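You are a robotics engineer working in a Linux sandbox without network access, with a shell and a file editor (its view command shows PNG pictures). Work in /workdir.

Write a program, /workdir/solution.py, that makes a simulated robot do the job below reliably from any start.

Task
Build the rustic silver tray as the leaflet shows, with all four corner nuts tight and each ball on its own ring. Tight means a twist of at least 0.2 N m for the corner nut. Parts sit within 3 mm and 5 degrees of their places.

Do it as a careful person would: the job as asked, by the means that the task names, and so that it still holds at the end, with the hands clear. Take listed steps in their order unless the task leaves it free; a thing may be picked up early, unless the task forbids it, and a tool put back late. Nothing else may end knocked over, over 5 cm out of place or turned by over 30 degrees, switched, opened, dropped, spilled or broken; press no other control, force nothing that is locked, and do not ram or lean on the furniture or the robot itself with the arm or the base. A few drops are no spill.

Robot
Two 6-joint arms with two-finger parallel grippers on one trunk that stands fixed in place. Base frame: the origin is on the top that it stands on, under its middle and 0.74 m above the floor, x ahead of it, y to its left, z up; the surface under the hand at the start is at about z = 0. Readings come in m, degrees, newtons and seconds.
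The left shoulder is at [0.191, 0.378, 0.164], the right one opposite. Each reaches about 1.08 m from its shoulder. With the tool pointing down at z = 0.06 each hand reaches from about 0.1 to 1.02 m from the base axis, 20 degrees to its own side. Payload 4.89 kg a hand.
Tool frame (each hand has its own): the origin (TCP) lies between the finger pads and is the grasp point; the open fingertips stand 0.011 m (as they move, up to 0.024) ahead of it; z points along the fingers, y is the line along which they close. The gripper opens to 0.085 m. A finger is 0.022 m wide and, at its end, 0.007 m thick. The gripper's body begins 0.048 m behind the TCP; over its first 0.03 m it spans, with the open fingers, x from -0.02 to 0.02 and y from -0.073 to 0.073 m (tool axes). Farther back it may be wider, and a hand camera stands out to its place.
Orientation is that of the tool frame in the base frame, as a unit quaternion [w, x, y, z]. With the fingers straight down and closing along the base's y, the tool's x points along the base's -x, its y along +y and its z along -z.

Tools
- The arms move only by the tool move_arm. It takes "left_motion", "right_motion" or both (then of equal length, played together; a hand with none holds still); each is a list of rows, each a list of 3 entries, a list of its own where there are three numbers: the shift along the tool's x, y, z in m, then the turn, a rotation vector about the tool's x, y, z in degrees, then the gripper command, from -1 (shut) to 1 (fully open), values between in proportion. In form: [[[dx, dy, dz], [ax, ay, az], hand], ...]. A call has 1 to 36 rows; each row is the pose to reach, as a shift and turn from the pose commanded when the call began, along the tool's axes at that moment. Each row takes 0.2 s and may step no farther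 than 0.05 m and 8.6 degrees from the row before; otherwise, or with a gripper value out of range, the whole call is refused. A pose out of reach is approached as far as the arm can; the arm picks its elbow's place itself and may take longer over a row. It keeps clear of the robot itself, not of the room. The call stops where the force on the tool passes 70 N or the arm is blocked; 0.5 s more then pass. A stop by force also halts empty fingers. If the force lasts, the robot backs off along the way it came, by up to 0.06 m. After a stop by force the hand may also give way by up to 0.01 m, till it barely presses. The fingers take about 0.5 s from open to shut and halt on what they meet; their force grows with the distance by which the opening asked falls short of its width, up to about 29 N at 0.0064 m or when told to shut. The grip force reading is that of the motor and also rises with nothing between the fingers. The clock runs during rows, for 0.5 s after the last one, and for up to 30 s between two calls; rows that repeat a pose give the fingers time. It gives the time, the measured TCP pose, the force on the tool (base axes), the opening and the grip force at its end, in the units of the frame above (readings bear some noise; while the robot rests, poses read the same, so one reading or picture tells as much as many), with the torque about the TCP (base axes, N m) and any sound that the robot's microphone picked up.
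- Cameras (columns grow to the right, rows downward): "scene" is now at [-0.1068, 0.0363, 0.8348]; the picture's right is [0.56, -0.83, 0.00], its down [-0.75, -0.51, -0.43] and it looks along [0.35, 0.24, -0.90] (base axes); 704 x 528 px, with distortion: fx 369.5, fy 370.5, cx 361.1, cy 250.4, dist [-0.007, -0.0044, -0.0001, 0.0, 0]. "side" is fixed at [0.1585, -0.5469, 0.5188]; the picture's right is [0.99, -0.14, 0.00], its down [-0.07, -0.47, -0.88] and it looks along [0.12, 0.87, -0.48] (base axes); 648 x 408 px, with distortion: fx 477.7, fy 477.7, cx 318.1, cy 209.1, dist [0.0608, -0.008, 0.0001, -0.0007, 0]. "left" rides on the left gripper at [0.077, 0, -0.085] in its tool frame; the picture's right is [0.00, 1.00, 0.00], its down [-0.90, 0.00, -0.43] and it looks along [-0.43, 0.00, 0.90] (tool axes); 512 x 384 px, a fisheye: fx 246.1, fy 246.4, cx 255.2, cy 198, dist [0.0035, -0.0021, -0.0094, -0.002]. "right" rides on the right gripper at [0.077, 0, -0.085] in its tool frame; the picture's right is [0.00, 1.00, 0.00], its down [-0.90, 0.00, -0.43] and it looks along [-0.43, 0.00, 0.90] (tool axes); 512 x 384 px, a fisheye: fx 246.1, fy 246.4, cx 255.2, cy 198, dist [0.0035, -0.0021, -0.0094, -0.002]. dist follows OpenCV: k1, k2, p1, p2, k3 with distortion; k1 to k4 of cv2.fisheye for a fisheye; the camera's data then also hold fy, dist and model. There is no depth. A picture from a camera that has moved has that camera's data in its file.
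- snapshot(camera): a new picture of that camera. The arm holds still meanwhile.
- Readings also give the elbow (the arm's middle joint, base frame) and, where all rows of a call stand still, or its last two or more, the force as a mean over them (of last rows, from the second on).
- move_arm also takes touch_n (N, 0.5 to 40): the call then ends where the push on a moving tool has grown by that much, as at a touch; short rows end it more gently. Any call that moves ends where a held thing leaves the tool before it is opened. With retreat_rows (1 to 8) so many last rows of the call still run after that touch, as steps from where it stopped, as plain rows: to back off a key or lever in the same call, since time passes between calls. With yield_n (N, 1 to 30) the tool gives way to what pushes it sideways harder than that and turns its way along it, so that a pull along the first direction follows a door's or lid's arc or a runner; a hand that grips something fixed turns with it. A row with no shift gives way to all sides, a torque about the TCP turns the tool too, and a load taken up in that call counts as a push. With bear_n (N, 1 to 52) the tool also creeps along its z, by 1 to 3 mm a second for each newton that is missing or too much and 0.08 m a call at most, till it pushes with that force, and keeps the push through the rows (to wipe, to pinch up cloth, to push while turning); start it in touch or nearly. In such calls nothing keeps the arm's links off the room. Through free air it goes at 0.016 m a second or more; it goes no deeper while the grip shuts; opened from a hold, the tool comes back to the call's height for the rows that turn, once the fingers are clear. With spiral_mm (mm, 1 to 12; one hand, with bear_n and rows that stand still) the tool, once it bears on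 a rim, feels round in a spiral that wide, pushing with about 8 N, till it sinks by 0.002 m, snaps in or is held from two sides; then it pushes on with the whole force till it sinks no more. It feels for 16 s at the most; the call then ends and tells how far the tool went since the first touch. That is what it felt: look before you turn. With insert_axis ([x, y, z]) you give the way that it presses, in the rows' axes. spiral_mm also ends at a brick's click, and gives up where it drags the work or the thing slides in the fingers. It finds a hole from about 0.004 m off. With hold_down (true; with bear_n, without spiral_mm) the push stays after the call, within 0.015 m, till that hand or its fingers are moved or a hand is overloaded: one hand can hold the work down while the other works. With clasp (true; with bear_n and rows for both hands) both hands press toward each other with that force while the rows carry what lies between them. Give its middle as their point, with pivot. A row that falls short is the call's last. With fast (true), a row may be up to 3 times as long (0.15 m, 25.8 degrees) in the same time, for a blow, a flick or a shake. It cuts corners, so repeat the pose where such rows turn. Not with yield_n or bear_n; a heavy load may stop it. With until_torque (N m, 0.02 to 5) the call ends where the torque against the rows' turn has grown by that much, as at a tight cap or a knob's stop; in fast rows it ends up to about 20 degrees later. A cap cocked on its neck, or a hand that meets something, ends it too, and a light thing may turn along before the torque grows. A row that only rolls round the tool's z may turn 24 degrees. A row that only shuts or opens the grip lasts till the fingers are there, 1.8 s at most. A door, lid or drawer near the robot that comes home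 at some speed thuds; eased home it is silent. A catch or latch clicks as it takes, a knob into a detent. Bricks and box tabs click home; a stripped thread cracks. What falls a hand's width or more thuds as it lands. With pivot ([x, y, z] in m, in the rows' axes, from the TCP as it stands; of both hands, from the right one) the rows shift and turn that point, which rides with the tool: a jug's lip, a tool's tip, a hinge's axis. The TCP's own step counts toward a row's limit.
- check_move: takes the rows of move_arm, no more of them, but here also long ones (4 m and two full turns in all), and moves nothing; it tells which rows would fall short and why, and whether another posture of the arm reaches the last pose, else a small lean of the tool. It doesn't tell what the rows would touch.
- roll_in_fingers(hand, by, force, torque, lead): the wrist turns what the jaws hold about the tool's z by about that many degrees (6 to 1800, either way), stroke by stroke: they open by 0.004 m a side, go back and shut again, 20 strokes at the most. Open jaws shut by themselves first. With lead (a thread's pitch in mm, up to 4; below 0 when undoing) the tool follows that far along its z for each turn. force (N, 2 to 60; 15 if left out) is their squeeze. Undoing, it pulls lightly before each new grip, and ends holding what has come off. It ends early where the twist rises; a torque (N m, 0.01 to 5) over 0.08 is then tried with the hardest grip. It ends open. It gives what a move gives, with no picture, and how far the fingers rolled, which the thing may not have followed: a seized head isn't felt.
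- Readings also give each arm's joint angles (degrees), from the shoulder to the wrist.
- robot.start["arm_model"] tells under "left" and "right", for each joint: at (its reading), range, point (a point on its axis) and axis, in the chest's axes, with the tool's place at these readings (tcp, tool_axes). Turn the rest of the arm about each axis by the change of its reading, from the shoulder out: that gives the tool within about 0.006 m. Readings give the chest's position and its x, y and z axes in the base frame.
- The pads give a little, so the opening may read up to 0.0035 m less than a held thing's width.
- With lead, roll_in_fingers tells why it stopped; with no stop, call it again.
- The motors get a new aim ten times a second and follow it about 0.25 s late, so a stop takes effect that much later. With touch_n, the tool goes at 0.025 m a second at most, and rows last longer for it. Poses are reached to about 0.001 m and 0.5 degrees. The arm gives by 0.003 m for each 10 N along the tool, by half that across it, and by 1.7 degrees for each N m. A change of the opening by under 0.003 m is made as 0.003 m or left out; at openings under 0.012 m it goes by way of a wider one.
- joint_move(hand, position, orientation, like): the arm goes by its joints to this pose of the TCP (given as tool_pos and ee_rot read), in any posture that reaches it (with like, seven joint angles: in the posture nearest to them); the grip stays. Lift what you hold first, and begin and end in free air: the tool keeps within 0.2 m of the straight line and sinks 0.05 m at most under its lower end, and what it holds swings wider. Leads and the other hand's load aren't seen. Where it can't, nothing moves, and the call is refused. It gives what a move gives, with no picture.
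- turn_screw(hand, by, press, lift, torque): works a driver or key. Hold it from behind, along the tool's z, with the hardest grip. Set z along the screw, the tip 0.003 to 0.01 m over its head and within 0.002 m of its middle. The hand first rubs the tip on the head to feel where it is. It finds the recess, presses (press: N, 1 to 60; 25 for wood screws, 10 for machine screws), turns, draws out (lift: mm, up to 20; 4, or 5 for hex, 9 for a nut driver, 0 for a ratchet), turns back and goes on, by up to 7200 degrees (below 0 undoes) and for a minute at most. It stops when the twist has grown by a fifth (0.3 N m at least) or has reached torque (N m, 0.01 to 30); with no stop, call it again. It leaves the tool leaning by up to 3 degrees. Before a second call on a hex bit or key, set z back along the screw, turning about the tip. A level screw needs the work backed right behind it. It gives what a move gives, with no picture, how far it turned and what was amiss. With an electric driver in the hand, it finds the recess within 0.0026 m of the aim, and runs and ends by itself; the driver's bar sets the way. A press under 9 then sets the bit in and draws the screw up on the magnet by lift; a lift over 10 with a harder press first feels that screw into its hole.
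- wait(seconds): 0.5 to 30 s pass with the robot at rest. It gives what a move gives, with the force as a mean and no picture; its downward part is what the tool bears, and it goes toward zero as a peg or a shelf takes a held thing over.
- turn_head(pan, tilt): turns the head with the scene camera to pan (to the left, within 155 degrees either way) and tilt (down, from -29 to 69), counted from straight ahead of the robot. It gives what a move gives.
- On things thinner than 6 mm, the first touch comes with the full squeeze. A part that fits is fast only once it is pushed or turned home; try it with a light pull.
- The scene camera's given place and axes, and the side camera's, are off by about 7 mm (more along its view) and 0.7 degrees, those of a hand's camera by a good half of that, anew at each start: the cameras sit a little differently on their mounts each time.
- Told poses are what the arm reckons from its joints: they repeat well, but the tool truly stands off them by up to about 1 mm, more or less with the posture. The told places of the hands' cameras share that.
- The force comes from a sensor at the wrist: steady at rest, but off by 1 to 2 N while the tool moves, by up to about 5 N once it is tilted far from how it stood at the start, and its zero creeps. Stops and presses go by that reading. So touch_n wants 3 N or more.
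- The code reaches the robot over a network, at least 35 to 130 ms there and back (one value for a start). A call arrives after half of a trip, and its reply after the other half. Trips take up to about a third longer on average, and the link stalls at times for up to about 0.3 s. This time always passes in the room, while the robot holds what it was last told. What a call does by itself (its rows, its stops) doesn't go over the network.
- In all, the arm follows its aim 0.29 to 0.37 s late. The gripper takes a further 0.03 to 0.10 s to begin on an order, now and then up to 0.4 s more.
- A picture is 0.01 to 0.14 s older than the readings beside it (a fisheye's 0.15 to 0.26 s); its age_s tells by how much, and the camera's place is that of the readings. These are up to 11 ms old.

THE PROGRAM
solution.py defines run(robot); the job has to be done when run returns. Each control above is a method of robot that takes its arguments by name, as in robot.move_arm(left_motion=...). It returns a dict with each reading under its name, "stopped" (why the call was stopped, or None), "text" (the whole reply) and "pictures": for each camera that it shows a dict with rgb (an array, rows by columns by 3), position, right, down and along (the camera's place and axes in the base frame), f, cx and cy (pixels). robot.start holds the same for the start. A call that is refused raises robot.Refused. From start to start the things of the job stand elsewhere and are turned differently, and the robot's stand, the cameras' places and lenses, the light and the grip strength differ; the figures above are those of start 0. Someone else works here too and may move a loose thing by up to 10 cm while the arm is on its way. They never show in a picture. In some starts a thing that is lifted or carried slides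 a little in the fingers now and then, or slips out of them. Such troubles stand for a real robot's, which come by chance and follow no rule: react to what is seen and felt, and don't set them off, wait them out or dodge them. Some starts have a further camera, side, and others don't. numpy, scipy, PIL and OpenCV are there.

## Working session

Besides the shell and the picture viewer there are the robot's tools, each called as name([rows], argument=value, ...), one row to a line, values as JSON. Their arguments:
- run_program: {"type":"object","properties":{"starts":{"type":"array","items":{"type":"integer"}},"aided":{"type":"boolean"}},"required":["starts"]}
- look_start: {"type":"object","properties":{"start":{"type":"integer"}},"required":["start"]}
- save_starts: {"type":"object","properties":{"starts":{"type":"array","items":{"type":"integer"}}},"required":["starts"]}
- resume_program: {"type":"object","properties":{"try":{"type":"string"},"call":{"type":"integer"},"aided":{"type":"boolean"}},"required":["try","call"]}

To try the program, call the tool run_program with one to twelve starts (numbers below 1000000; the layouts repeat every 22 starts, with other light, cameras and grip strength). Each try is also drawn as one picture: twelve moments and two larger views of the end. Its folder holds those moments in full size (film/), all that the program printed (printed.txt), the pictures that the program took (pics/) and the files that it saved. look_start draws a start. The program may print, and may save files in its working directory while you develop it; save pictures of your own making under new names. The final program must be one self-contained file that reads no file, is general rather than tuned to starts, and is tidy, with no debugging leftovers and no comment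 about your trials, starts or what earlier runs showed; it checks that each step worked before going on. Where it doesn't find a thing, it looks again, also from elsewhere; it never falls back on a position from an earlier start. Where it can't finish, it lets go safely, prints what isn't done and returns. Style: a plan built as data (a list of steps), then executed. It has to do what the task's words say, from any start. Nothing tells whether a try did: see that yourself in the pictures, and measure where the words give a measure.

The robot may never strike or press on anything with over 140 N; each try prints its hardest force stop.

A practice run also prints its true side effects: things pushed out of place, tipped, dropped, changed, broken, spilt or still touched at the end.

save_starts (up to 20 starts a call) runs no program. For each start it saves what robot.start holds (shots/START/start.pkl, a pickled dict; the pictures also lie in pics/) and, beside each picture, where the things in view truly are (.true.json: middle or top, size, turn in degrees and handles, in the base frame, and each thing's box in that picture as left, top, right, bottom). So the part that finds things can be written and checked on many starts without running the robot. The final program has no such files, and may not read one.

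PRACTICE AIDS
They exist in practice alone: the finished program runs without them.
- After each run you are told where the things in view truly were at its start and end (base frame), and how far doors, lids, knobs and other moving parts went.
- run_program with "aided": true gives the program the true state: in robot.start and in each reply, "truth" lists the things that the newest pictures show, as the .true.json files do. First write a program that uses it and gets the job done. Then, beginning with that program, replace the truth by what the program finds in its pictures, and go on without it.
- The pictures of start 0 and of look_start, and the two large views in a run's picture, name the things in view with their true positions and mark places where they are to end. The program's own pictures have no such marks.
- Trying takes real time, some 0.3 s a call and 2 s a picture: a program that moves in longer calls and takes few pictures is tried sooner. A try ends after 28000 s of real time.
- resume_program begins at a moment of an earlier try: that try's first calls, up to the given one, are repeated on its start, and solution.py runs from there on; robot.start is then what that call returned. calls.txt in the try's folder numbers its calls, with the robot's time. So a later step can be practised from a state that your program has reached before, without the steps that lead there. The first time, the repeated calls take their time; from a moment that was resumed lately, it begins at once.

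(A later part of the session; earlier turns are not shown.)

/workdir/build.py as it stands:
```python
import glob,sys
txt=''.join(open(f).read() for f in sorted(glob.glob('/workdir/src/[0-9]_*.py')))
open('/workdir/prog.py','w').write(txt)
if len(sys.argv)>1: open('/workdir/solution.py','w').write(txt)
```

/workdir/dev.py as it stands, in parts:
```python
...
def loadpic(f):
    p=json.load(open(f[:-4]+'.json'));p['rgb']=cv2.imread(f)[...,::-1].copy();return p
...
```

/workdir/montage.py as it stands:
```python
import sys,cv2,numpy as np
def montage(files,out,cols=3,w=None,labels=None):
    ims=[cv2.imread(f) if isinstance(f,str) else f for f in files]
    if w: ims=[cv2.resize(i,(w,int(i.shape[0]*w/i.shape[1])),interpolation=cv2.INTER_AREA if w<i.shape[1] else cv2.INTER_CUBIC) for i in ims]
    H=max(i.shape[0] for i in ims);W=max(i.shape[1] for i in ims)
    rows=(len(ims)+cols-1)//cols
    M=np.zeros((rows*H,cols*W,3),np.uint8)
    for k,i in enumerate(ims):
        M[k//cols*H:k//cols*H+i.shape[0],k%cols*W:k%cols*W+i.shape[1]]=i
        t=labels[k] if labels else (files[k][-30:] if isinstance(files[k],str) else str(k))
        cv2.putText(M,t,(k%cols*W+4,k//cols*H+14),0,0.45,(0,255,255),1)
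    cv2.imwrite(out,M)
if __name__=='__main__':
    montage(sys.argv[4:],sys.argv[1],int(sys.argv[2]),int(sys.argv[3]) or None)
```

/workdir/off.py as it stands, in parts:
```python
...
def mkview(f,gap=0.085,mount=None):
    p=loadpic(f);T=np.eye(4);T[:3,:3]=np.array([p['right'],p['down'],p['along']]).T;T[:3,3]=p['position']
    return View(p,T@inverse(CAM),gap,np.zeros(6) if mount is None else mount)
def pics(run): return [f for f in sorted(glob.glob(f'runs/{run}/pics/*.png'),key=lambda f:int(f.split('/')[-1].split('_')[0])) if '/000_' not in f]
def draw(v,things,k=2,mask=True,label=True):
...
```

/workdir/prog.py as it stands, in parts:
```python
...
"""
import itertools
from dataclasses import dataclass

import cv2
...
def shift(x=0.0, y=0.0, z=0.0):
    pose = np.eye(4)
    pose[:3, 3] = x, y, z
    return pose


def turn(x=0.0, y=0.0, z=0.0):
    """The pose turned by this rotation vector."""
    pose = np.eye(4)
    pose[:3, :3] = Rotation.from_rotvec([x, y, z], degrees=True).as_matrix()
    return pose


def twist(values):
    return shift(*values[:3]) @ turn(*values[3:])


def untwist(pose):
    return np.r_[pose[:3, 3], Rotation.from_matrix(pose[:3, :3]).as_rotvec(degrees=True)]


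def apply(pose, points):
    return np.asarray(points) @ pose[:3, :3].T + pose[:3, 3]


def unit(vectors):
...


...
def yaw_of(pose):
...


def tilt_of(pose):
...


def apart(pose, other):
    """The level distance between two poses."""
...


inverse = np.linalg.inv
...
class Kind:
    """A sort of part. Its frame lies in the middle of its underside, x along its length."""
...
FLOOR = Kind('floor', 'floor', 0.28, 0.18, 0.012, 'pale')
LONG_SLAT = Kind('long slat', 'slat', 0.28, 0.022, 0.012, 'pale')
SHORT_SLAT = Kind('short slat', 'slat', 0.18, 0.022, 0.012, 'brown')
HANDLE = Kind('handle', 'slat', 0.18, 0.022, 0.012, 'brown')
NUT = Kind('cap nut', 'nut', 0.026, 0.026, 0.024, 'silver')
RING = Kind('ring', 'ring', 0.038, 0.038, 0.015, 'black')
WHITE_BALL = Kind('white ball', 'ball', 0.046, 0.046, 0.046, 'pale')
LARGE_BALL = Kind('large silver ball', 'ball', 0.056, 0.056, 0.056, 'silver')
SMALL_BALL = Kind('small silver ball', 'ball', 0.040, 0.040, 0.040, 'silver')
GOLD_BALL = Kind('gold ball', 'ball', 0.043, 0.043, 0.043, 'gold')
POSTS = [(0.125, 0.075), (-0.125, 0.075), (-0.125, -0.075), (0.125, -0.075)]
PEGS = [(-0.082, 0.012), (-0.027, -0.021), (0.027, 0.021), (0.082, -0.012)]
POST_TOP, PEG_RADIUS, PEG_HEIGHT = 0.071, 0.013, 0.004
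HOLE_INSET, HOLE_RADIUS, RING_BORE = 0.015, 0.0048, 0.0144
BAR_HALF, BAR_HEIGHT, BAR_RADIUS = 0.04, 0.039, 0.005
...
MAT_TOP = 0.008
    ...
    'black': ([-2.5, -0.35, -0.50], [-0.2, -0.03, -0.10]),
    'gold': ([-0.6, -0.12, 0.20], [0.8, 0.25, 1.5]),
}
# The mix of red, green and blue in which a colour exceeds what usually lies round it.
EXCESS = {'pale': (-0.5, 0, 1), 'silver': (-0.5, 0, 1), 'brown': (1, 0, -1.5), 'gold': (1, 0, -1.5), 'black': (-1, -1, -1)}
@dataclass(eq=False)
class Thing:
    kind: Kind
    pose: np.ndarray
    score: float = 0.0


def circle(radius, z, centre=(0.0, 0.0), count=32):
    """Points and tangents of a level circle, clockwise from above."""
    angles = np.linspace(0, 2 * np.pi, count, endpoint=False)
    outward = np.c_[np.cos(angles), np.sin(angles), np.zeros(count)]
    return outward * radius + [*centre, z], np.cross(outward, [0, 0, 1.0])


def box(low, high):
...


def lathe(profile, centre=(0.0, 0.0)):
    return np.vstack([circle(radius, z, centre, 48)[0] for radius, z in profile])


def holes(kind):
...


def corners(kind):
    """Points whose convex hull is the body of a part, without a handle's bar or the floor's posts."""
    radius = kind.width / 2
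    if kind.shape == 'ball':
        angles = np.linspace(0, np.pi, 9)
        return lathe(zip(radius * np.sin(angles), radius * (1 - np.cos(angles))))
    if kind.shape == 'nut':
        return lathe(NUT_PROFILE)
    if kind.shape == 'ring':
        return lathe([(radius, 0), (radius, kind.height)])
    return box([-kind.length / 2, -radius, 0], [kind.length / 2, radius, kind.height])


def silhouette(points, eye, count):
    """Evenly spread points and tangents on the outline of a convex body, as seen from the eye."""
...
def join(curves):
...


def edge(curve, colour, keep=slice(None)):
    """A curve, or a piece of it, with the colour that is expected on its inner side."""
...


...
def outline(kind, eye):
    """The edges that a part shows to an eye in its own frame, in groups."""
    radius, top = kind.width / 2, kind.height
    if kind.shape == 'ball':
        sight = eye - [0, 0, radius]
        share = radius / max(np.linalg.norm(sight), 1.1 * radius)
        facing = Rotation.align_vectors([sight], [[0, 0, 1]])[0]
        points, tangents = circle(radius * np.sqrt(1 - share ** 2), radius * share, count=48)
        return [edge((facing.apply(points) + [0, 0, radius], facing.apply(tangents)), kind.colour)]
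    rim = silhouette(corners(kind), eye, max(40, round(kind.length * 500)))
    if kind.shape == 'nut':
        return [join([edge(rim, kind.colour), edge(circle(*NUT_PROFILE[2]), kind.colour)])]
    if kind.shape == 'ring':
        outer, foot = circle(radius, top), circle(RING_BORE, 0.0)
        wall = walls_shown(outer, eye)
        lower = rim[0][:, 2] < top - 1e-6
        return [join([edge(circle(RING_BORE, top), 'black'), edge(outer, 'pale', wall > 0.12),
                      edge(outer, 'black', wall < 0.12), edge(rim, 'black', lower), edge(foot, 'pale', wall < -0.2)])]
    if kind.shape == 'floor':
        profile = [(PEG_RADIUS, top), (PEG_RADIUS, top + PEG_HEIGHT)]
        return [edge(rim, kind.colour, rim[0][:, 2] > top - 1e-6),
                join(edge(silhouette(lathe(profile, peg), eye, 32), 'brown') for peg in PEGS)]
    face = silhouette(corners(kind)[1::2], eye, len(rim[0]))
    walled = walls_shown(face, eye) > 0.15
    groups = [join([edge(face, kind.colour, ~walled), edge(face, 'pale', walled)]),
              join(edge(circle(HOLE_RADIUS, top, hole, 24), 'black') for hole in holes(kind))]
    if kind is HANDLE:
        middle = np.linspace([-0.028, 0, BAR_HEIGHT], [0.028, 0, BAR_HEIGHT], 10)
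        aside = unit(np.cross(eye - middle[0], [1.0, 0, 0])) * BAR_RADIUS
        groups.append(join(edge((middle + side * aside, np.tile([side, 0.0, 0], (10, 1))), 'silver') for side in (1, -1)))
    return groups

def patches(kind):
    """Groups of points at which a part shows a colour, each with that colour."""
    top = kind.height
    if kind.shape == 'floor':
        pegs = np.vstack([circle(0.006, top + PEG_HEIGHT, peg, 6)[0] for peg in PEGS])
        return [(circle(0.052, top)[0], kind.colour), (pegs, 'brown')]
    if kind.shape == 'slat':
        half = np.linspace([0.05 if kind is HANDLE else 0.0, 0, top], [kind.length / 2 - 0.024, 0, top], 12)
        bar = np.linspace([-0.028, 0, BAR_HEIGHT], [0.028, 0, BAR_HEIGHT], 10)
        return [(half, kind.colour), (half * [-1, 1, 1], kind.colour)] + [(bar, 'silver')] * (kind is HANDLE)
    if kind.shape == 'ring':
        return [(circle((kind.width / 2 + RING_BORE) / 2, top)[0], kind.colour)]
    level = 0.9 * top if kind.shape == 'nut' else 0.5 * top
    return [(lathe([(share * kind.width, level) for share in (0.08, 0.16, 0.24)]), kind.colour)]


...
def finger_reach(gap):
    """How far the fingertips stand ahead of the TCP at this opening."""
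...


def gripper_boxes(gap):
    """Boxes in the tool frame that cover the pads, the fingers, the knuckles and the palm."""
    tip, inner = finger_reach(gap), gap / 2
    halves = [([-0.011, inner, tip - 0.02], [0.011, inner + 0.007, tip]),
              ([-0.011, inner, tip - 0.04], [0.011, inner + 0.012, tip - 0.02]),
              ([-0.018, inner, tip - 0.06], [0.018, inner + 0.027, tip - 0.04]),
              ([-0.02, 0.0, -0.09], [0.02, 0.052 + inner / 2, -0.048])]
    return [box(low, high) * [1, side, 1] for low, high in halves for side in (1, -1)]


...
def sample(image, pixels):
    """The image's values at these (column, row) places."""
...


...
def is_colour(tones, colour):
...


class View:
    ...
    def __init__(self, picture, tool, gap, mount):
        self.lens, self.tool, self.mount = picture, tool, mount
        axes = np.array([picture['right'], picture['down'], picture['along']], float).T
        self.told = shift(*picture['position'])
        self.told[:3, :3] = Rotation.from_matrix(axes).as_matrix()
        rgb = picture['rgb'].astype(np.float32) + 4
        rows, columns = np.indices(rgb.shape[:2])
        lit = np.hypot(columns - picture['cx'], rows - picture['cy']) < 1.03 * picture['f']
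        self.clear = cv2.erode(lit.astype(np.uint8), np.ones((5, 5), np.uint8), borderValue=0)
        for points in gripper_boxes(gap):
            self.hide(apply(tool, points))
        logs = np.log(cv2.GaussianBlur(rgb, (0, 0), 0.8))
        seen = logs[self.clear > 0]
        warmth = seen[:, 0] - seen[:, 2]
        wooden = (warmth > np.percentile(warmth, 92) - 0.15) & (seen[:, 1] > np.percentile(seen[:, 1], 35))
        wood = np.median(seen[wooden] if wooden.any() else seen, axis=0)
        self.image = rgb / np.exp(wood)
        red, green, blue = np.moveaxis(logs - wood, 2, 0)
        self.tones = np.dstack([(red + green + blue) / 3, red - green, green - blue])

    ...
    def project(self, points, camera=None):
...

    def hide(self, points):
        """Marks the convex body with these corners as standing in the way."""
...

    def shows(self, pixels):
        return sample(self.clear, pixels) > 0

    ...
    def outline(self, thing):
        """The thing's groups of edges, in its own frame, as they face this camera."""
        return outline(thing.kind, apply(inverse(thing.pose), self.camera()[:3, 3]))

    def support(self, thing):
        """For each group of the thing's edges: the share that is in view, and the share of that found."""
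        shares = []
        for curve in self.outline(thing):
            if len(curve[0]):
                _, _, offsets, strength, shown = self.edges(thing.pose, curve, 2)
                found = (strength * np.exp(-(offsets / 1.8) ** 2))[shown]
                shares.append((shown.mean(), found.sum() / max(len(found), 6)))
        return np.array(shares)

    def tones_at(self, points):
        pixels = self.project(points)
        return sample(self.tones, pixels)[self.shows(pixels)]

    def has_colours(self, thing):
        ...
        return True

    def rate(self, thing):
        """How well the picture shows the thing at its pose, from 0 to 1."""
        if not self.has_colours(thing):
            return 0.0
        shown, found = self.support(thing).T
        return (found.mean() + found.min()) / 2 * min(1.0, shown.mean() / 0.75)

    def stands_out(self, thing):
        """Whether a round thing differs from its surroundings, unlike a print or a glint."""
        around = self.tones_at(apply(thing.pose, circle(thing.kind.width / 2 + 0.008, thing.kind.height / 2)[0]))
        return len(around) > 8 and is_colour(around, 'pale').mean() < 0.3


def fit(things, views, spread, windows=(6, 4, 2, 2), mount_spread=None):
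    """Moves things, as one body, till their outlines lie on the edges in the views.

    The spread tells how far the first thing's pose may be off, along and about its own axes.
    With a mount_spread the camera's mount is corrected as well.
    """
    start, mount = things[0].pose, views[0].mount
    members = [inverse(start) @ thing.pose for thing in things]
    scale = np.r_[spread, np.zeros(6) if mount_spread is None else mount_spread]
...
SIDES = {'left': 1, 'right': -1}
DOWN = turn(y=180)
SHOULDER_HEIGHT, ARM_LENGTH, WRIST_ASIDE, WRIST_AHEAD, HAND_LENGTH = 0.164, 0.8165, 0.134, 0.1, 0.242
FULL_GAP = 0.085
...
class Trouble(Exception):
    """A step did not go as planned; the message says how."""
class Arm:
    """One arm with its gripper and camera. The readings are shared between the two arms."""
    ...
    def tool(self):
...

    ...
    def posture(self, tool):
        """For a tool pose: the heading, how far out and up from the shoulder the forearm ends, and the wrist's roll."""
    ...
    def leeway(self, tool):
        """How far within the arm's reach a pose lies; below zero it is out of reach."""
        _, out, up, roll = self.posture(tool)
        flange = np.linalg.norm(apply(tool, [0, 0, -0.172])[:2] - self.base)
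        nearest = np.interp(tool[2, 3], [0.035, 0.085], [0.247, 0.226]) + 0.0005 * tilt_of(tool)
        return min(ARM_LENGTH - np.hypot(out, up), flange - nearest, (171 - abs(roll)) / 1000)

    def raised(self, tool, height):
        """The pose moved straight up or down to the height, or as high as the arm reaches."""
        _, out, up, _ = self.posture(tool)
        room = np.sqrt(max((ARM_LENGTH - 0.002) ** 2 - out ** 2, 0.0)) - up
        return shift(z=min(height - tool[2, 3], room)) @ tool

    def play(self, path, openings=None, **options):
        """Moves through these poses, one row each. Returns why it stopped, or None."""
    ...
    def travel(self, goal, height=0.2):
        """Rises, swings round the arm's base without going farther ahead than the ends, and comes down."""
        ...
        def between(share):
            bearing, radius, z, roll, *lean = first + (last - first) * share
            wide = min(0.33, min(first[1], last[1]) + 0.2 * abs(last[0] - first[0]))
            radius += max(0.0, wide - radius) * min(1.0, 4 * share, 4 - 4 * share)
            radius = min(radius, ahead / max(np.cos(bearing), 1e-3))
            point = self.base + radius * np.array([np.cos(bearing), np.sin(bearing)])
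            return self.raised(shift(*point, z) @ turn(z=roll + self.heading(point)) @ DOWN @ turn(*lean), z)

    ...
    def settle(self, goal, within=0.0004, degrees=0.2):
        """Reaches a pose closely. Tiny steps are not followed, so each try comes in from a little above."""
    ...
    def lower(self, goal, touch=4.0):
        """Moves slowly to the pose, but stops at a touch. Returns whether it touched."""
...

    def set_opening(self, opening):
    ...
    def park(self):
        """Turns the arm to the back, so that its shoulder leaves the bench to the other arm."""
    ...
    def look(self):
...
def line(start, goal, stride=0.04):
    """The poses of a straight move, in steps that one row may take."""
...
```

```bash
cd /workdir && head -34 runs/011_start16/printed.txt | sed 's/the arm would meet //; s/ and 0.0 degrees//; s/row 2, 3 (row 2: //' | paste - - | cut -c1-170
```

```text
(0.163, 0.408) 74 0.073	    -160 the other arm; short by 0.045 m
    -120 the other arm; short by 0.055 m	    -80 the other arm; short by 0.063 m
    -40 the other arm; short by 0.036 m	    0 the other arm; short by 0.048 m
    40 the other arm; short by 0.03 m	    80 the other arm; short by 0.032 m
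    120 the other arm; short by 0.03 m	    160 the other arm; short by 0.048 m
(0.188, 0.458) 73 0.02	    -160 the other arm; short by 0.037 m
    -120 the other arm; short by 0.049 m	    -80 the other arm; short by 0.057 m
    -40 the other arm; short by 0.035 m	    0 the other arm; short by 0.037 m
    40 the other arm; short by 0.035 m	    80 the robot's body; short by 0.035 m
    120 the robot's body; short by 0.035 m	    160 the robot's body; short by 0.035 m
(0.209, 0.411) 71 0.063	    -160 the other arm; short by 0.005 m
    -120 row 3 (row 3: the other arm; short by 0.019 m	    -80 the other arm; short by 0.024 m
    -40 None	    0 the other arm; short by 0.005 m
    40 None	    80 None
    120 None	    160 None
(0.174, 0.459) 74 0.021	    -160 the other arm; short by 0.053 m
    -120 the other arm; short by 0.058 m	    -80 the other arm; short by 0.072 m
```

```bash
cd /workdir
cat > solution.py <<'E'
import sys,re,json; sys.path.insert(0,'/workdir')
from prog import *
def run(robot):
    rd=dict(robot.start);L,R=Arm(robot,'left',rd),Arm(robot,'right',rd)
    def short(a,path):
        s=a.tool;rows=[[untwist(inverse(s)@p)[:3].tolist(),untwist(inverse(s)@p)[3:].tolist(),-0.25] for p in path]
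        r=robot.check_move(**{a.hand+'_motion':rows});return r.get(a.hand+' hand would fall short')
    out=[]
    for A,B in((R,L),(L,R)):
      B.park();A.set_opening(.03);sg=-A.side
      A.travel(shift(.33,.2*sg,.15)@turn(z=55*sg)@DOWN)
      for y in (-.05,.1,.2,.27,.33,.38,.43):
        for z in (.04,.09,.16,.3):
          if (z==.3 and y>.35) or (A is L and z!=.09): continue
          P=lambda x:shift(x,y*sg,z)@turn(z=110*sg)@DOWN
          s=short(A,[P(.3),P(.05)]);m=re.search(r'meet ([^;]*); short by ([\d.]+)',s or '')
          if m:
              x=.05+float(m[2]);out.append((A.hand,x,y*sg,z,m[1]))
          else: out.append((A.hand,None,y*sg,z,str(s)[:80]))
    json.dump(out,open('map.json','w'))
E
```

```text
(no output)
```

run_program(starts=[5], aided=true)

```text
start 5: the program ran to its end; ended at 55 s after 42 calls; force stops 0; side effects: none; picture: runs/012_start5/film.png
truly, at the start (base frame, m): plank floor middle [0.318, -0.209, 0.035], turned -4.0 degrees; long slat middle [0.368, -0.02, 0.014], turned 0.0 degrees; long slat middle [0.368, 0.026, 0.014], turned 0.0 degrees; long slat middle [0.368, 0.072, 0.014], turned 0.0 degrees; long slat middle [0.368, 0.118, 0.014], turned 0.0 degrees; short slat middle [0.353, 0.164, 0.014], turned 0.0 degrees; short slat middle [0.353, 0.21, 0.014], turned 0.0 degrees; tray handle middle [0.353, -0.418, 0.03], turned 0.0 degrees; tray handle middle [0.353, -0.468, 0.03], turned 0.0 degrees; ball ring middle [0.225, -0.575, 0.016], turned 12.0 degrees; white plastered ball middle [0.258, -0.643, 0.033], turned -90.0 degrees; ball ring middle [0.349, -0.579, 0.016], turned -90.0 degrees; large silver ball middle [0.331, -0.643, 0.039], turned -90.0 degrees; ball ring middle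 [0.422, -0.579, 0.016], turned -90.0 degrees; small silver ball middle [0.404, -0.643, 0.029], turned -90.0 degrees; ball ring middle [0.495, -0.579, 0.016], turned -90.0 degrees
truly, at the end (base frame, m): plank floor middle [0.318, -0.209, 0.035], turned -4.0 degrees; long slat middle [0.368, -0.02, 0.014], turned 0.0 degrees; long slat middle [0.368, 0.026, 0.014], turned 0.0 degrees; long slat middle [0.368, 0.072, 0.014], turned 0.0 degrees; long slat middle [0.368, 0.118, 0.014], turned 0.0 degrees; short slat middle [0.353, 0.164, 0.014], turned 0.0 degrees; short slat middle [0.353, 0.21, 0.014], turned 0.0 degrees; tray handle middle [0.353, -0.418, 0.03], turned 0.0 degrees; tray handle middle [0.353, -0.468, 0.03], turned 0.0 degrees; ball ring middle [0.225, -0.575, 0.016], turned 12.0 degrees; white plastered ball middle [0.258, -0.643, 0.033], turned -90.0 degrees; ball ring middle [0.349, -0.579, 0.016], turned -90.0 degrees; large silver ball middle [0.331, -0.643, 0.039], turned -90.0 degrees; ball ring middle [0.422, -0.579, 0.016], turned -90.0 degrees; small silver ball middle [0.404, -0.643, 0.029], turned -90.0 degrees; ball ring middle [0.495, -0.579, 0.016], turned -90.0 degrees
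```

```bash
cd /workdir && python3 - <<'E'
from off import *
class Rb: start={'arm_model':{'left':{'point':[[.06,.42,0]]},'right':{'point':[[.06,-.42,0]]}}}
for h,x,y,z,why in json.load(open(sorted(glob.glob('runs/012*/map.json'))[0])):
    if x is None: print(h,y,z,why);continue
    a=Arm(Rb,h,{});hd,out,up,_=a.posture(shift(x,y,z)@DOWN);D=np.hypot(out,up)
    el=np.arctan2(up,out)+np.arccos((.425**2+D*D-.392**2)/(2*.425*D))
    e=apply(shift(*a.base,.164)@turn(z=hd),[.425*np.cos(el),-.138*a.side,.425*np.sin(el)])
    print(h,'%.3f'%x,y,z,why[4:],'hd %.1f'%hd,(e*1e3).round(),'%.0f'%(1e3*np.hypot(*e[:2])),'rother %.3f'%np.hypot(x-.06,abs(y)-.42))
E
```

```text
right -0.05 0.04 None
right -0.05 0.09 None
right -0.05 0.16 None
right -0.05 0.3 None
right 0.1 0.04 None
right 0.1 0.09 None
right 0.1 0.16 None
right 0.1 0.3 None
right 0.2 0.04 None
right 0.2 0.09 None
right 0.2 0.16 None
right 0.2 0.3 None
right 0.27 0.04 None
right 0.27 0.09 None
right 0.27 0.16 None
right 0.27 0.3 None
right 0.158 0.33 0.04 other arm hd 72.4 [ 19. -94. 466.] 96 rother 0.133
right 0.155 0.33 0.09 other arm hd 72.6 [  13. -110.  482.] 110 rother 0.131
right 0.070 0.33 0.16 other arm hd 78.9 [ -26. -140.  501.] 142 rother 0.091
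right 0.33 0.3 None
right 0.193 0.38 0.04 robot's body hd 71.1 [ 38. -58. 425.] 70 rother 0.139
right 0.184 0.38 0.09 other arm hd 71.7 [ 30. -71. 441.] 77 rother 0.130
right 0.167 0.38 0.16 other arm hd 72.8 [ 19. -85. 457.] 87 rother 0.114
right 0.217 0.43 0.04 robot's body hd 70.6 [ 53. -23. 370.] 58 rother 0.157
right 0.211 0.43 0.09 other arm hd 71.0 [ 48. -31. 383.] 57 rother 0.151
right 0.198 0.43 0.16 other arm hd 71.8 [ 41. -36. 392.] 54 rother 0.138
left 0.05 0.09 None
left -0.1 0.09 None
left -0.2 0.09 None
left -0.27 0.09 None
left 0.155 -0.33 0.09 other arm hd -72.6 [ 13. 110. 482.] 110 rother 0.131
left 0.186 -0.38 0.09 other arm hd -71.5 [ 31.  71. 441.] 77 rother 0.132
left 0.210 -0.43 0.09 other arm hd -71.1 [ 48.  31. 383.] 57 rother 0.150
```

```bash
cd /workdir && cat > t4.py <<'E'
from off import *
ims=[]
for run in ('008_start14','008_start7','008_start15','008_start10'):
    V=[mkview(f) for f in pics(run)];V=[v for v in V if v.tool[2,3]>.25]
    X,Y=np.meshgrid(np.arange(.62,.08,-.002),np.arange(.92,-.86,-.002),indexing='ij')
    G=np.dstack([X,Y,0*X+.004]);best=np.full(X.shape,9.);img=np.zeros(X.shape+(3,));wood=np.zeros(X.shape,bool)
    for v in V:
        px=v.project(G);d=np.where(v.shows(px),abs(Y-v.tool[1,3]),9);t=sample(v.tones,px)
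        img[d<best]=sample(v.image,px)[d<best];best=np.minimum(best,d)
        wood|=(d<.2)&((t>[-.7,-.06,-.12])&(t<[.5,.06,.12])).all(-1)
    im=np.clip(img[...,::-1]*[110,140,165],0,255).astype(np.uint8)
    w=im.copy();w[wood]=w[wood]//2+np.uint8([0,127,0])
    for x in(.2,.3,.4,.5): cv2.line(im,(0,int((.62-x)/.002)),(900,int((.62-x)/.002)),(0,0,255),1)
    ims+=[im,w]
montage(ims,'v/m1.png',2)
E
python3 t4.py
```

```text
(no output)
```

View /workdir/v/m1.png

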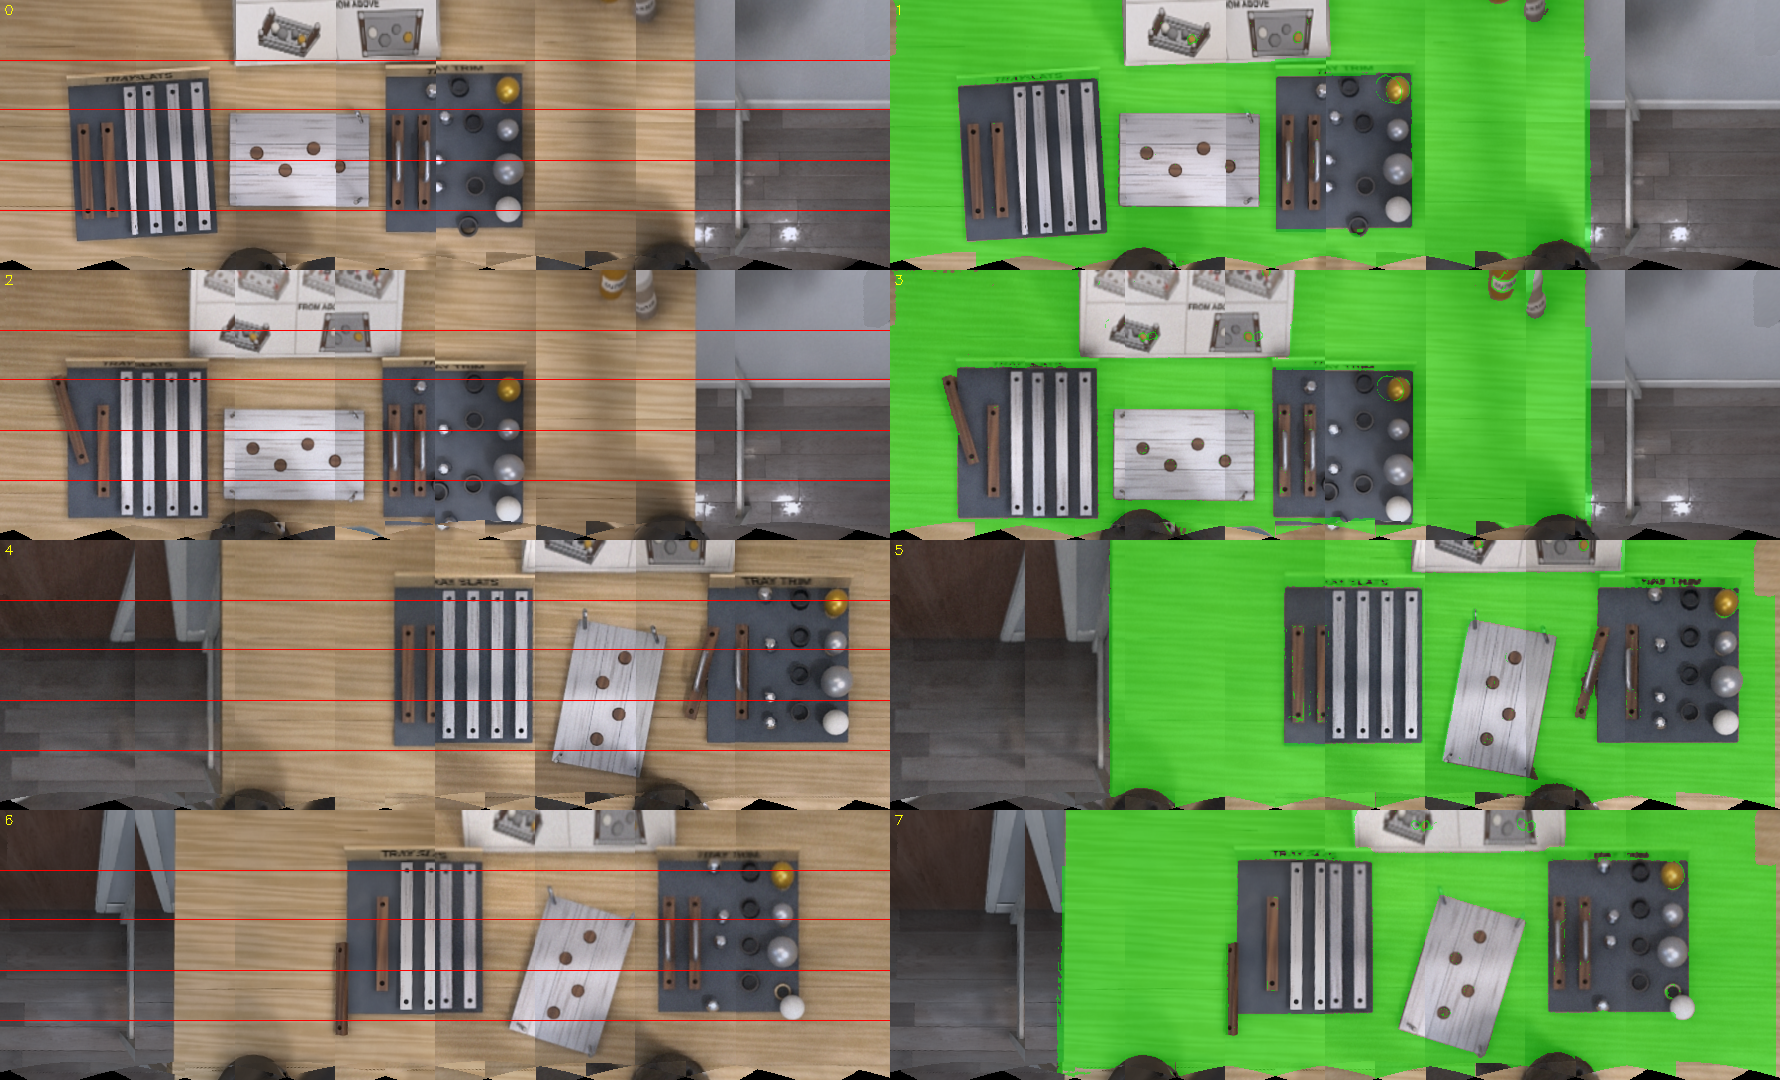

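```bash
cd /workdir && cat > t5.py <<'E'
from off import *
x=np.load('x.npy')[:6];ims=[]
F=pics('006_start0')
for f,gap in((F[3],.0265),(pics('003_start0')[1],.085)):
    v=mkview(f,gap);p=loadpic(f)
    R=v.told[:3,:3];v.mount[:]=np.r_[x[:3],np.degrees(R.T@x[3:])*0]
    for X in (.011,):
        Y,Z=np.meshgrid(np.arange(-.09,.09,.00025),np.arange(.035,-.075,-.00025))
        im=sample(v.image,v.project(apply(v.tool,np.dstack([0*Y+X,Y,Z]))))
        im=np.clip(230*im**.5,0,255).astype(np.uint8)[...,::-1].copy()
        for b in gripper_boxes(gap):
            lo,hi=b.min(0),b.max(0);cv2.rectangle(im,(int((lo[1]+.09)/.00025),int((.035-lo[2])/.00025)),(int((hi[1]+.09)/.00025),int((.035-hi[2])/.00025)),(0,0,255),1)
        ims.append(im)
    ims.append(cv2.resize(draw(mkview(f,gap),[]),(587,440)))
montage(ims,'v/m1.png',2)
E
python3 t5.py
```

```text
(no output)
```

View /workdir/v/m1.png

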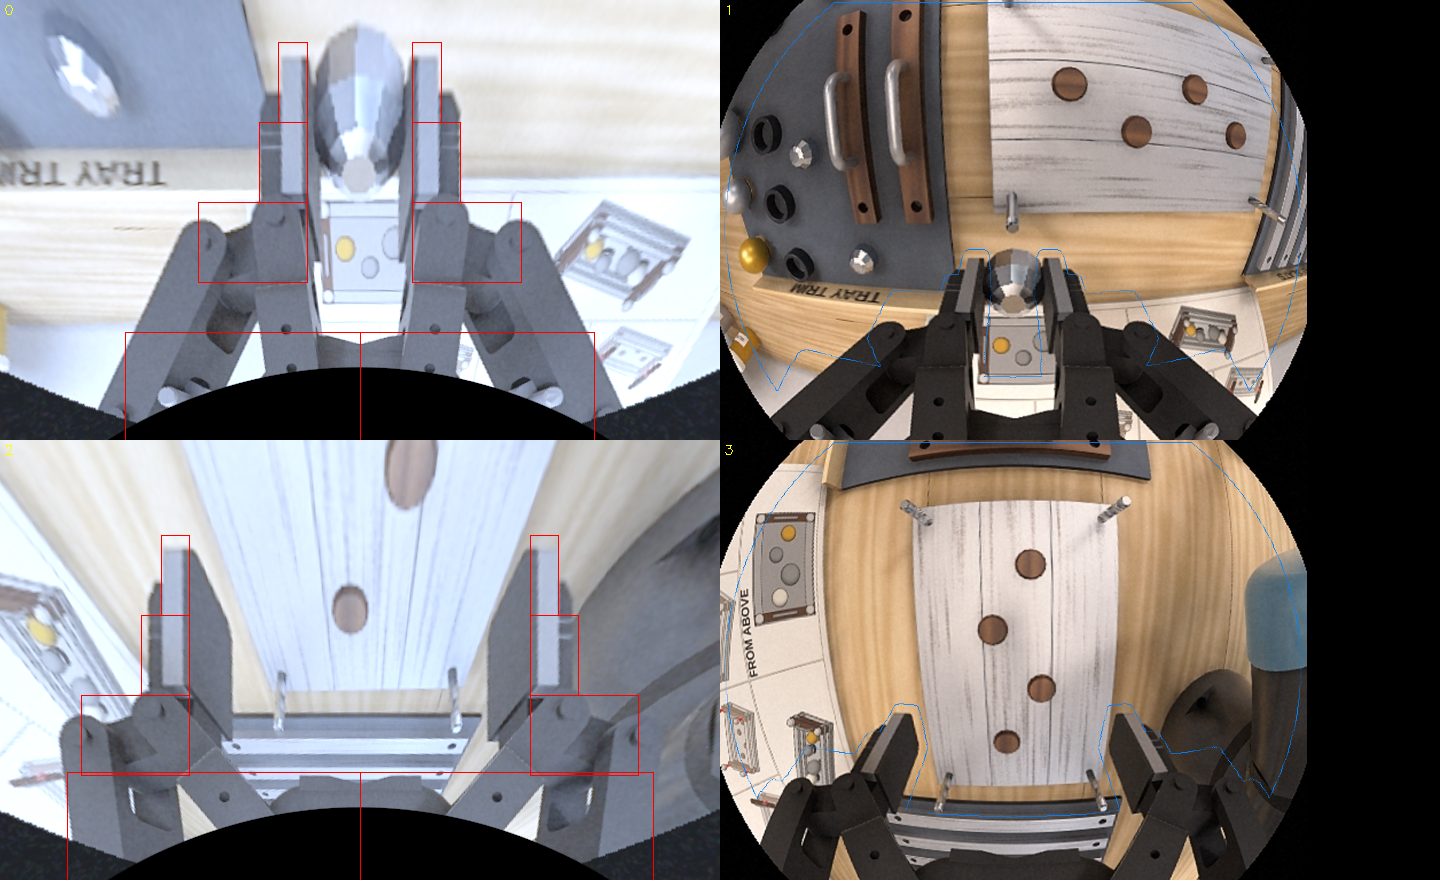

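```bash
cd /workdir && python3 - <<'E'
f='src/1_parts.py';s=open(f).read()
s=s.replace("from dataclasses import dataclass\n","from dataclasses import dataclass, replace\n").replace("import itertools\n","import copy\nimport itertools\n")
s=s.replace("LONG_SLAT = Kind(","TRAY = Kind('tray', 'tray', 0.28, 0.18, 0.012, 'pale')\nPEG = Kind('peg', 'peg', 0.026, 0.026, 0.004, 'brown')\nLONG_SLAT = Kind(")
s=s.replace("POST_TOP, PEG_RADIUS, PEG_HEIGHT = 0.071, 0.013, 0.004","POST_TOP, POST_RADIUS = 0.071, 0.004")
s=s.replace("""    'gold': ([-0.6, -0.12, 0.20], [0.8, 0.25, 1.5]),
""","""    'gold': ([-0.6, -0.12, 0.20], [0.8, 0.25, 1.5]),
    'bench': ([-0.7, -0.06, -0.12], [0.5, 0.06, 0.12]),
""")
s=s.replace('''class Thing:
    kind: Kind
    pose: np.ndarray
    score: float = 0.0
''','''class Thing:
    """A part at a pose. Its marks are things fixed to it, posed in its frame, by which it is seen."""
    kind: Kind
    pose: np.ndarray
    score: float = 0.0
    marks: tuple = ()

    def moved(self, change):
        return replace(self, pose=change @ self.pose)
''')
s=s.replace("    if kind.shape == 'ring':\n        return lathe(","    if kind.shape in ('ring', 'peg'):\n        return lathe(")
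s=s.replace('''        profile = [(PEG_RADIUS, top), (PEG_RADIUS, top + PEG_HEIGHT)]
        return [edge(rim, kind.colour, rim[0][:, 2] > top - 1e-6),
                join(edge(silhouette(lathe(profile, peg), eye, 32), 'brown') for peg in PEGS)]
''','''        return [edge(rim, kind.colour, rim[0][:, 2] > top - 1e-6)]
    if kind.shape == 'peg':
        return [edge(rim, kind.colour)]
''')
s=s.replace('''    radius, top = kind.width / 2, kind.height
    if kind.shape == 'ball':''','''    radius, top = kind.width / 2, kind.height
    if kind.shape == 'tray':
        return []
    if kind.shape == 'ball':''')
s=s.replace('''def patches(kind):''','''def edges_of(thing, eye):
    """The outline of a thing together with that of its marks, in its own frame."""
    return outline(thing.kind, eye) + [
        (apply(mark.pose, points), tangents @ mark.pose[:3, :3].T, excess)
        for mark in thing.marks for points, tangents, excess in outline(mark.kind, apply(inverse(mark.pose), eye))]


def patches(kind):''')
s=s.replace('''    if kind.shape == 'floor':
        pegs = np.vstack([circle(0.006, top + PEG_HEIGHT, peg, 6)[0] for peg in PEGS])
        return [(circle(0.052, top)[0], kind.colour), (pegs, 'brown')]
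''','''    if kind.shape in ('floor', 'tray'):
        return [(circle(0.052, top)[0], kind.colour)]
''')
a=s.index("    halves = [");b=s.index("    return [box(low, high) * [1, side, 1]")
s=s[:a]+'''    halves = [([-0.011, inner, tip - 0.014], [0.011, inner + 0.007, tip]),
              ([-0.011, inner, tip - 0.04], [0.011, inner + 0.0125, tip - 0.014]),
              ([-0.016, inner, -0.048], [0.016, inner + 0.031, tip - 0.04]),
              ([-0.02, 0.0, -0.09], [0.02, 0.052 + inner / 2, -0.048])]
'''+s[b:]
open(f,'w').write(s)

f='src/2_vision.py';s=open(f).read()
s=s.replace("< 1.03 * picture['f']","< 1.05 * picture['f']")
s=s.replace('''    def shows(self, pixels):''','''    def without(self, things):
        """This view, with the places of these things left out."""
        view = copy.copy(self)
        view.clear = self.clear.copy()
        for thing in things:
            view.hide(apply(thing.pose, corners(thing.kind)))
            if thing.kind is HANDLE:
                view.hide(apply(thing.pose, BAR_CORNERS))
        return view

    def shows(self, pixels):''')
s=s.replace("return outline(thing.kind, apply(inverse(thing.pose), self.camera()[:3, 3]))","return edges_of(thing, apply(inverse(thing.pose), self.camera()[:3, 3]))")
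a=s.index('    def support(');b=s.index('    def tones_at(')
s=s[:a]+'''    def match(self, thing):
        """How well the thing's edges are found where they are in view, from 0 to 1."""
        groups, shares = self.outline(thing), []
        for curve in groups:
            if len(curve[0]):
                _, _, offsets, strength, shown = self.edges(thing.pose, curve, 2)
                if shown.mean() > 0.3:
                    shares.append(np.mean((strength * np.exp(-(offsets / 1.8) ** 2))[shown]))
        return (np.mean(shares) + min(shares)) / 2 if len(shares) >= min(2, len(groups)) else 0.0

'''+s[b:]
a=s.index('    def rate(');b=s.index('    def stands_out(')
s=s[:a]+'''    def rate(self, thing):
        """How surely the picture shows the whole thing at its pose, from 0 to 1."""
        shown = self.shows(self.project(apply(thing.pose, join(self.outline(thing))[0]))).mean()
        return self.has_colours(thing) * self.match(thing) * min(1.0, shown / 0.75)

'''+s[b:]
a=s.index('def fit(')
s=s[:a]+'''def fit(thing, views, spread, windows=(6, 4, 2, 2), mount_spread=(0,) * 6):
    """Returns the thing moved till its outline lies on the edges in the views.

    The spread tells how far its pose may be off, along and about its own axes.
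    With a mount_spread, the mount of the one camera that took the views is corrected as well.
    """
    start, first_mount = thing.pose, views[0].mount.copy()
    scale = np.r_[spread, mount_spread]
    values, free = np.zeros(12), np.flatnonzero(scale)
    for window in windows:
        found = []
        for view in views:
            curve = join(view.outline(thing))
            pixels, normals, _, strength, shown = view.edges(thing.pose, curve, window)
            found.append((curve[0], pixels, normals, strength * shown))

        def misses(trial):
            pose, remount = start @ twist(trial[:6] * scale[:6]), (trial - values)[6:] * scale[6:]
            seen = [view.project(apply(pose, edges[0]), view.told @ twist(view.mount + remount))
                    for view, edges in zip(views, found)]
            return np.concatenate([((place - edges[1]) * edges[2]).sum(axis=1) for place, edges in zip(seen, found)])

        miss = misses(values)
        slopes = np.stack([(misses(values + 1e-3 * np.eye(12)[k]) - miss) / 1e-3 for k in free], axis=1)
        trust, step = np.concatenate([edges[3] for edges in found]), np.zeros(len(free))
        for width in window * np.array([1.0, 0.5, 0.3, 0.2, 0.2]):
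            weights = trust / (1 + ((miss + slopes @ step) / width) ** 2) / (0.6 * window) ** 2
            step = -np.linalg.solve(slopes.T * weights @ slopes + np.eye(len(free)),
                                    slopes.T @ (weights * miss) + values[free])
        values[free] += step
        views[0].mount[:] = first_mount + values[6:] * scale[6:]
        thing = replace(thing, pose=start @ twist(values[:6] * scale[:6]))
    return replace(thing, score=np.mean([view.match(thing) for view in views]))


def best_fit(thing, changes, views, spread):
    """The best of the fits that begin at these changes of the thing's pose; the first is favoured."""
    fits = [fit(replace(thing, pose=thing.pose @ change), views, spread) for change in changes]
    return max(fits, key=lambda found: found.score + 0.03 * (found is fits[0]))


def lying_spread(kind):
    """How far a first guess at a lying part's pose may be off."""
    if kind.shape in ('floor', 'tray'):
        return [0.01, 0.01, 0.001, 0, 0, 4]
    return [0.01, 0.01, 0.003, 0, 2, 4] if kind.shape == 'slat' else [0.01, 0.01, 0.003, 0, 0, 0]


def guesses(view, thing, radius):
    """Level poses within the radius of the thing's, where edges run as its own do seen from above."""
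    kind = thing.kind
    cell = 0.002 if kind.length > 0.1 else 0.001
    size = fft.next_fast_len(int((2 * radius + kind.length + 0.02) / cell))
    points, tangents, _ = join(edges_of(thing, np.array([0, 0, 9.0])))
    across = (np.arange(size) - size // 2) * cell
    x, y, z = thing.pose[:3, 3]
    ground = np.stack(np.broadcast_arrays(across[:, None] + x, across + y, z + np.median(points[:, 2])), axis=-1)
    pixels = view.project(ground)
    top = cv2.GaussianBlur(sample(view.tones, pixels) * np.float32([1, 2.5, 2.5]), (0, 0), 0.001 / cell)
    slopes = [cv2.Sobel(top, cv2.CV_32F, *order) * (0.001 / 8 / cell) for order in ((0, 1), (1, 0))]
    field = ((slopes[0] + 1j * slopes[1]) ** 2).sum(axis=2).astype(np.complex64)
    field *= view.shows(pixels) / (abs(field) + 0.015 ** 2)
    blur = np.exp(-2 * (np.pi * 0.001 * fft.fftfreq(size, cell)) ** 2).astype(np.float32)
    spectrum = fft.fft2(field) * blur[:, None] * blur
    best, yaws = np.zeros((size, size), np.float32), np.zeros((size, size))
    for yaw in yaw_of(thing.pose) + (np.arange(-90, 90, 2) if kind.length > kind.width else np.zeros(1)):
        cells = np.round(apply(turn(z=yaw), points)[:, :2] / cell).astype(int) % size
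        runs = apply(turn(z=yaw), tangents)
        stencil = np.zeros((size, size), np.complex64)
        np.add.at(stencil, tuple(cells.T), -(runs[:, 0] + 1j * runs[:, 1]) ** 2 / len(points))
        match = fft.ifft2(spectrum * fft.fft2(stencil).conj()).real
        yaws[match > best] = yaw
        best = np.maximum(best, match)
    best *= np.hypot(across[:, None], across) < radius
    peaks = np.argwhere((best > 0.15) & (best == cv2.dilate(best, np.ones((9, 9), np.uint8))))
    peaks = sorted(map(tuple, peaks), key=lambda peak: -best[peak])[:40]
    return [shift(*ground[peak][:2], z) @ turn(z=yaws[peak]) for peak in peaks]


def overlap(thing, other):
    """Whether two things claim the same spot."""
    for first, second in ((thing, other), (other, thing)):
        x, y, _ = apply(inverse(first.pose), second.pose[:3, 3])
        if abs(x) < first.kind.length / 2 and abs(y) < first.kind.width / 2:
            return True
    return False


def distinct(things):
    """The things, best first, less those that only explain a better one's spot."""
    kept = []
    for thing in sorted(things, key=lambda thing: -thing.score - 0.3 * (thing.kind is HANDLE)):
        if not any(overlap(thing, other) for other in kept):
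            kept.append(thing)
    return kept


def sure(thing):
    return thing.score > {'nut': 0.36, 'ring': 0.5}.get(thing.kind.shape, 0.55)


def detect(view, thing, radius):
    """All that the view shows of the thing's kind within the radius of its pose."""
    found = []
    for pose in guesses(view, thing, radius):
        guess = replace(thing, pose=pose)
        if view.has_colours(guess):
            guess = fit(guess, [view], lying_spread(thing.kind))
            if thing.kind.length > thing.kind.width or view.stands_out(guess):
                found.append(replace(guess, score=view.rate(guess)))
    return distinct(filter(sure, found))
'''
open(f,'w').write(s)
f='src/1_parts.py';s=open(f).read()
s=s.replace('''def lathe(profile, centre=(0.0, 0.0)):
    return np.vstack([circle(radius, z, centre, 48)[0] for radius, z in profile])
''','''BAR_CORNERS = box([-BAR_HALF - BAR_RADIUS, -BAR_RADIUS, HANDLE.height],
                  [BAR_HALF + BAR_RADIUS, BAR_RADIUS, BAR_HEIGHT + BAR_RADIUS])


def lathe(profile):
    return np.vstack([circle(radius, z, count=48)[0] for radius, z in profile])
''')
open(f,'w').write(s)

f='src/3_arm.py';s=open(f).read()
s=s.replace("SHOULDER_HEIGHT, ARM_LENGTH, WRIST_ASIDE, WRIST_AHEAD, HAND_LENGTH = 0.164, 0.8165, 0.134, 0.1, 0.242","SHOULDER_HEIGHT, UPPER_ARM, FOREARM, ARM_LENGTH = 0.164, 0.425, 0.392, 0.8165\nWRIST_ASIDE, WRIST_AHEAD, HAND_LENGTH = 0.134, 0.1, 0.242\nCAMERA_PLACE = [0.077, 0.0, -0.085]")
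a=s.index('        _, out, up, roll = self.posture(tool)');b=s.index('    def raised(')
s=s[:a]+'''        heading, out, up, roll = self.posture(tool)
        span = np.hypot(out, up)
        rise = np.arctan2(up, out) + np.arccos(np.clip((UPPER_ARM ** 2 + span ** 2 - FOREARM ** 2) / (2 * UPPER_ARM * span), -1, 1))
        elbow = self.base + turn(z=heading)[:2, :2] @ [UPPER_ARM * np.cos(rise), -self.side * WRIST_ASIDE]
        flange, tip, camera = apply(tool, [[0, 0, -0.172], [0, 0, 0], CAMERA_PLACE])[:, :2]
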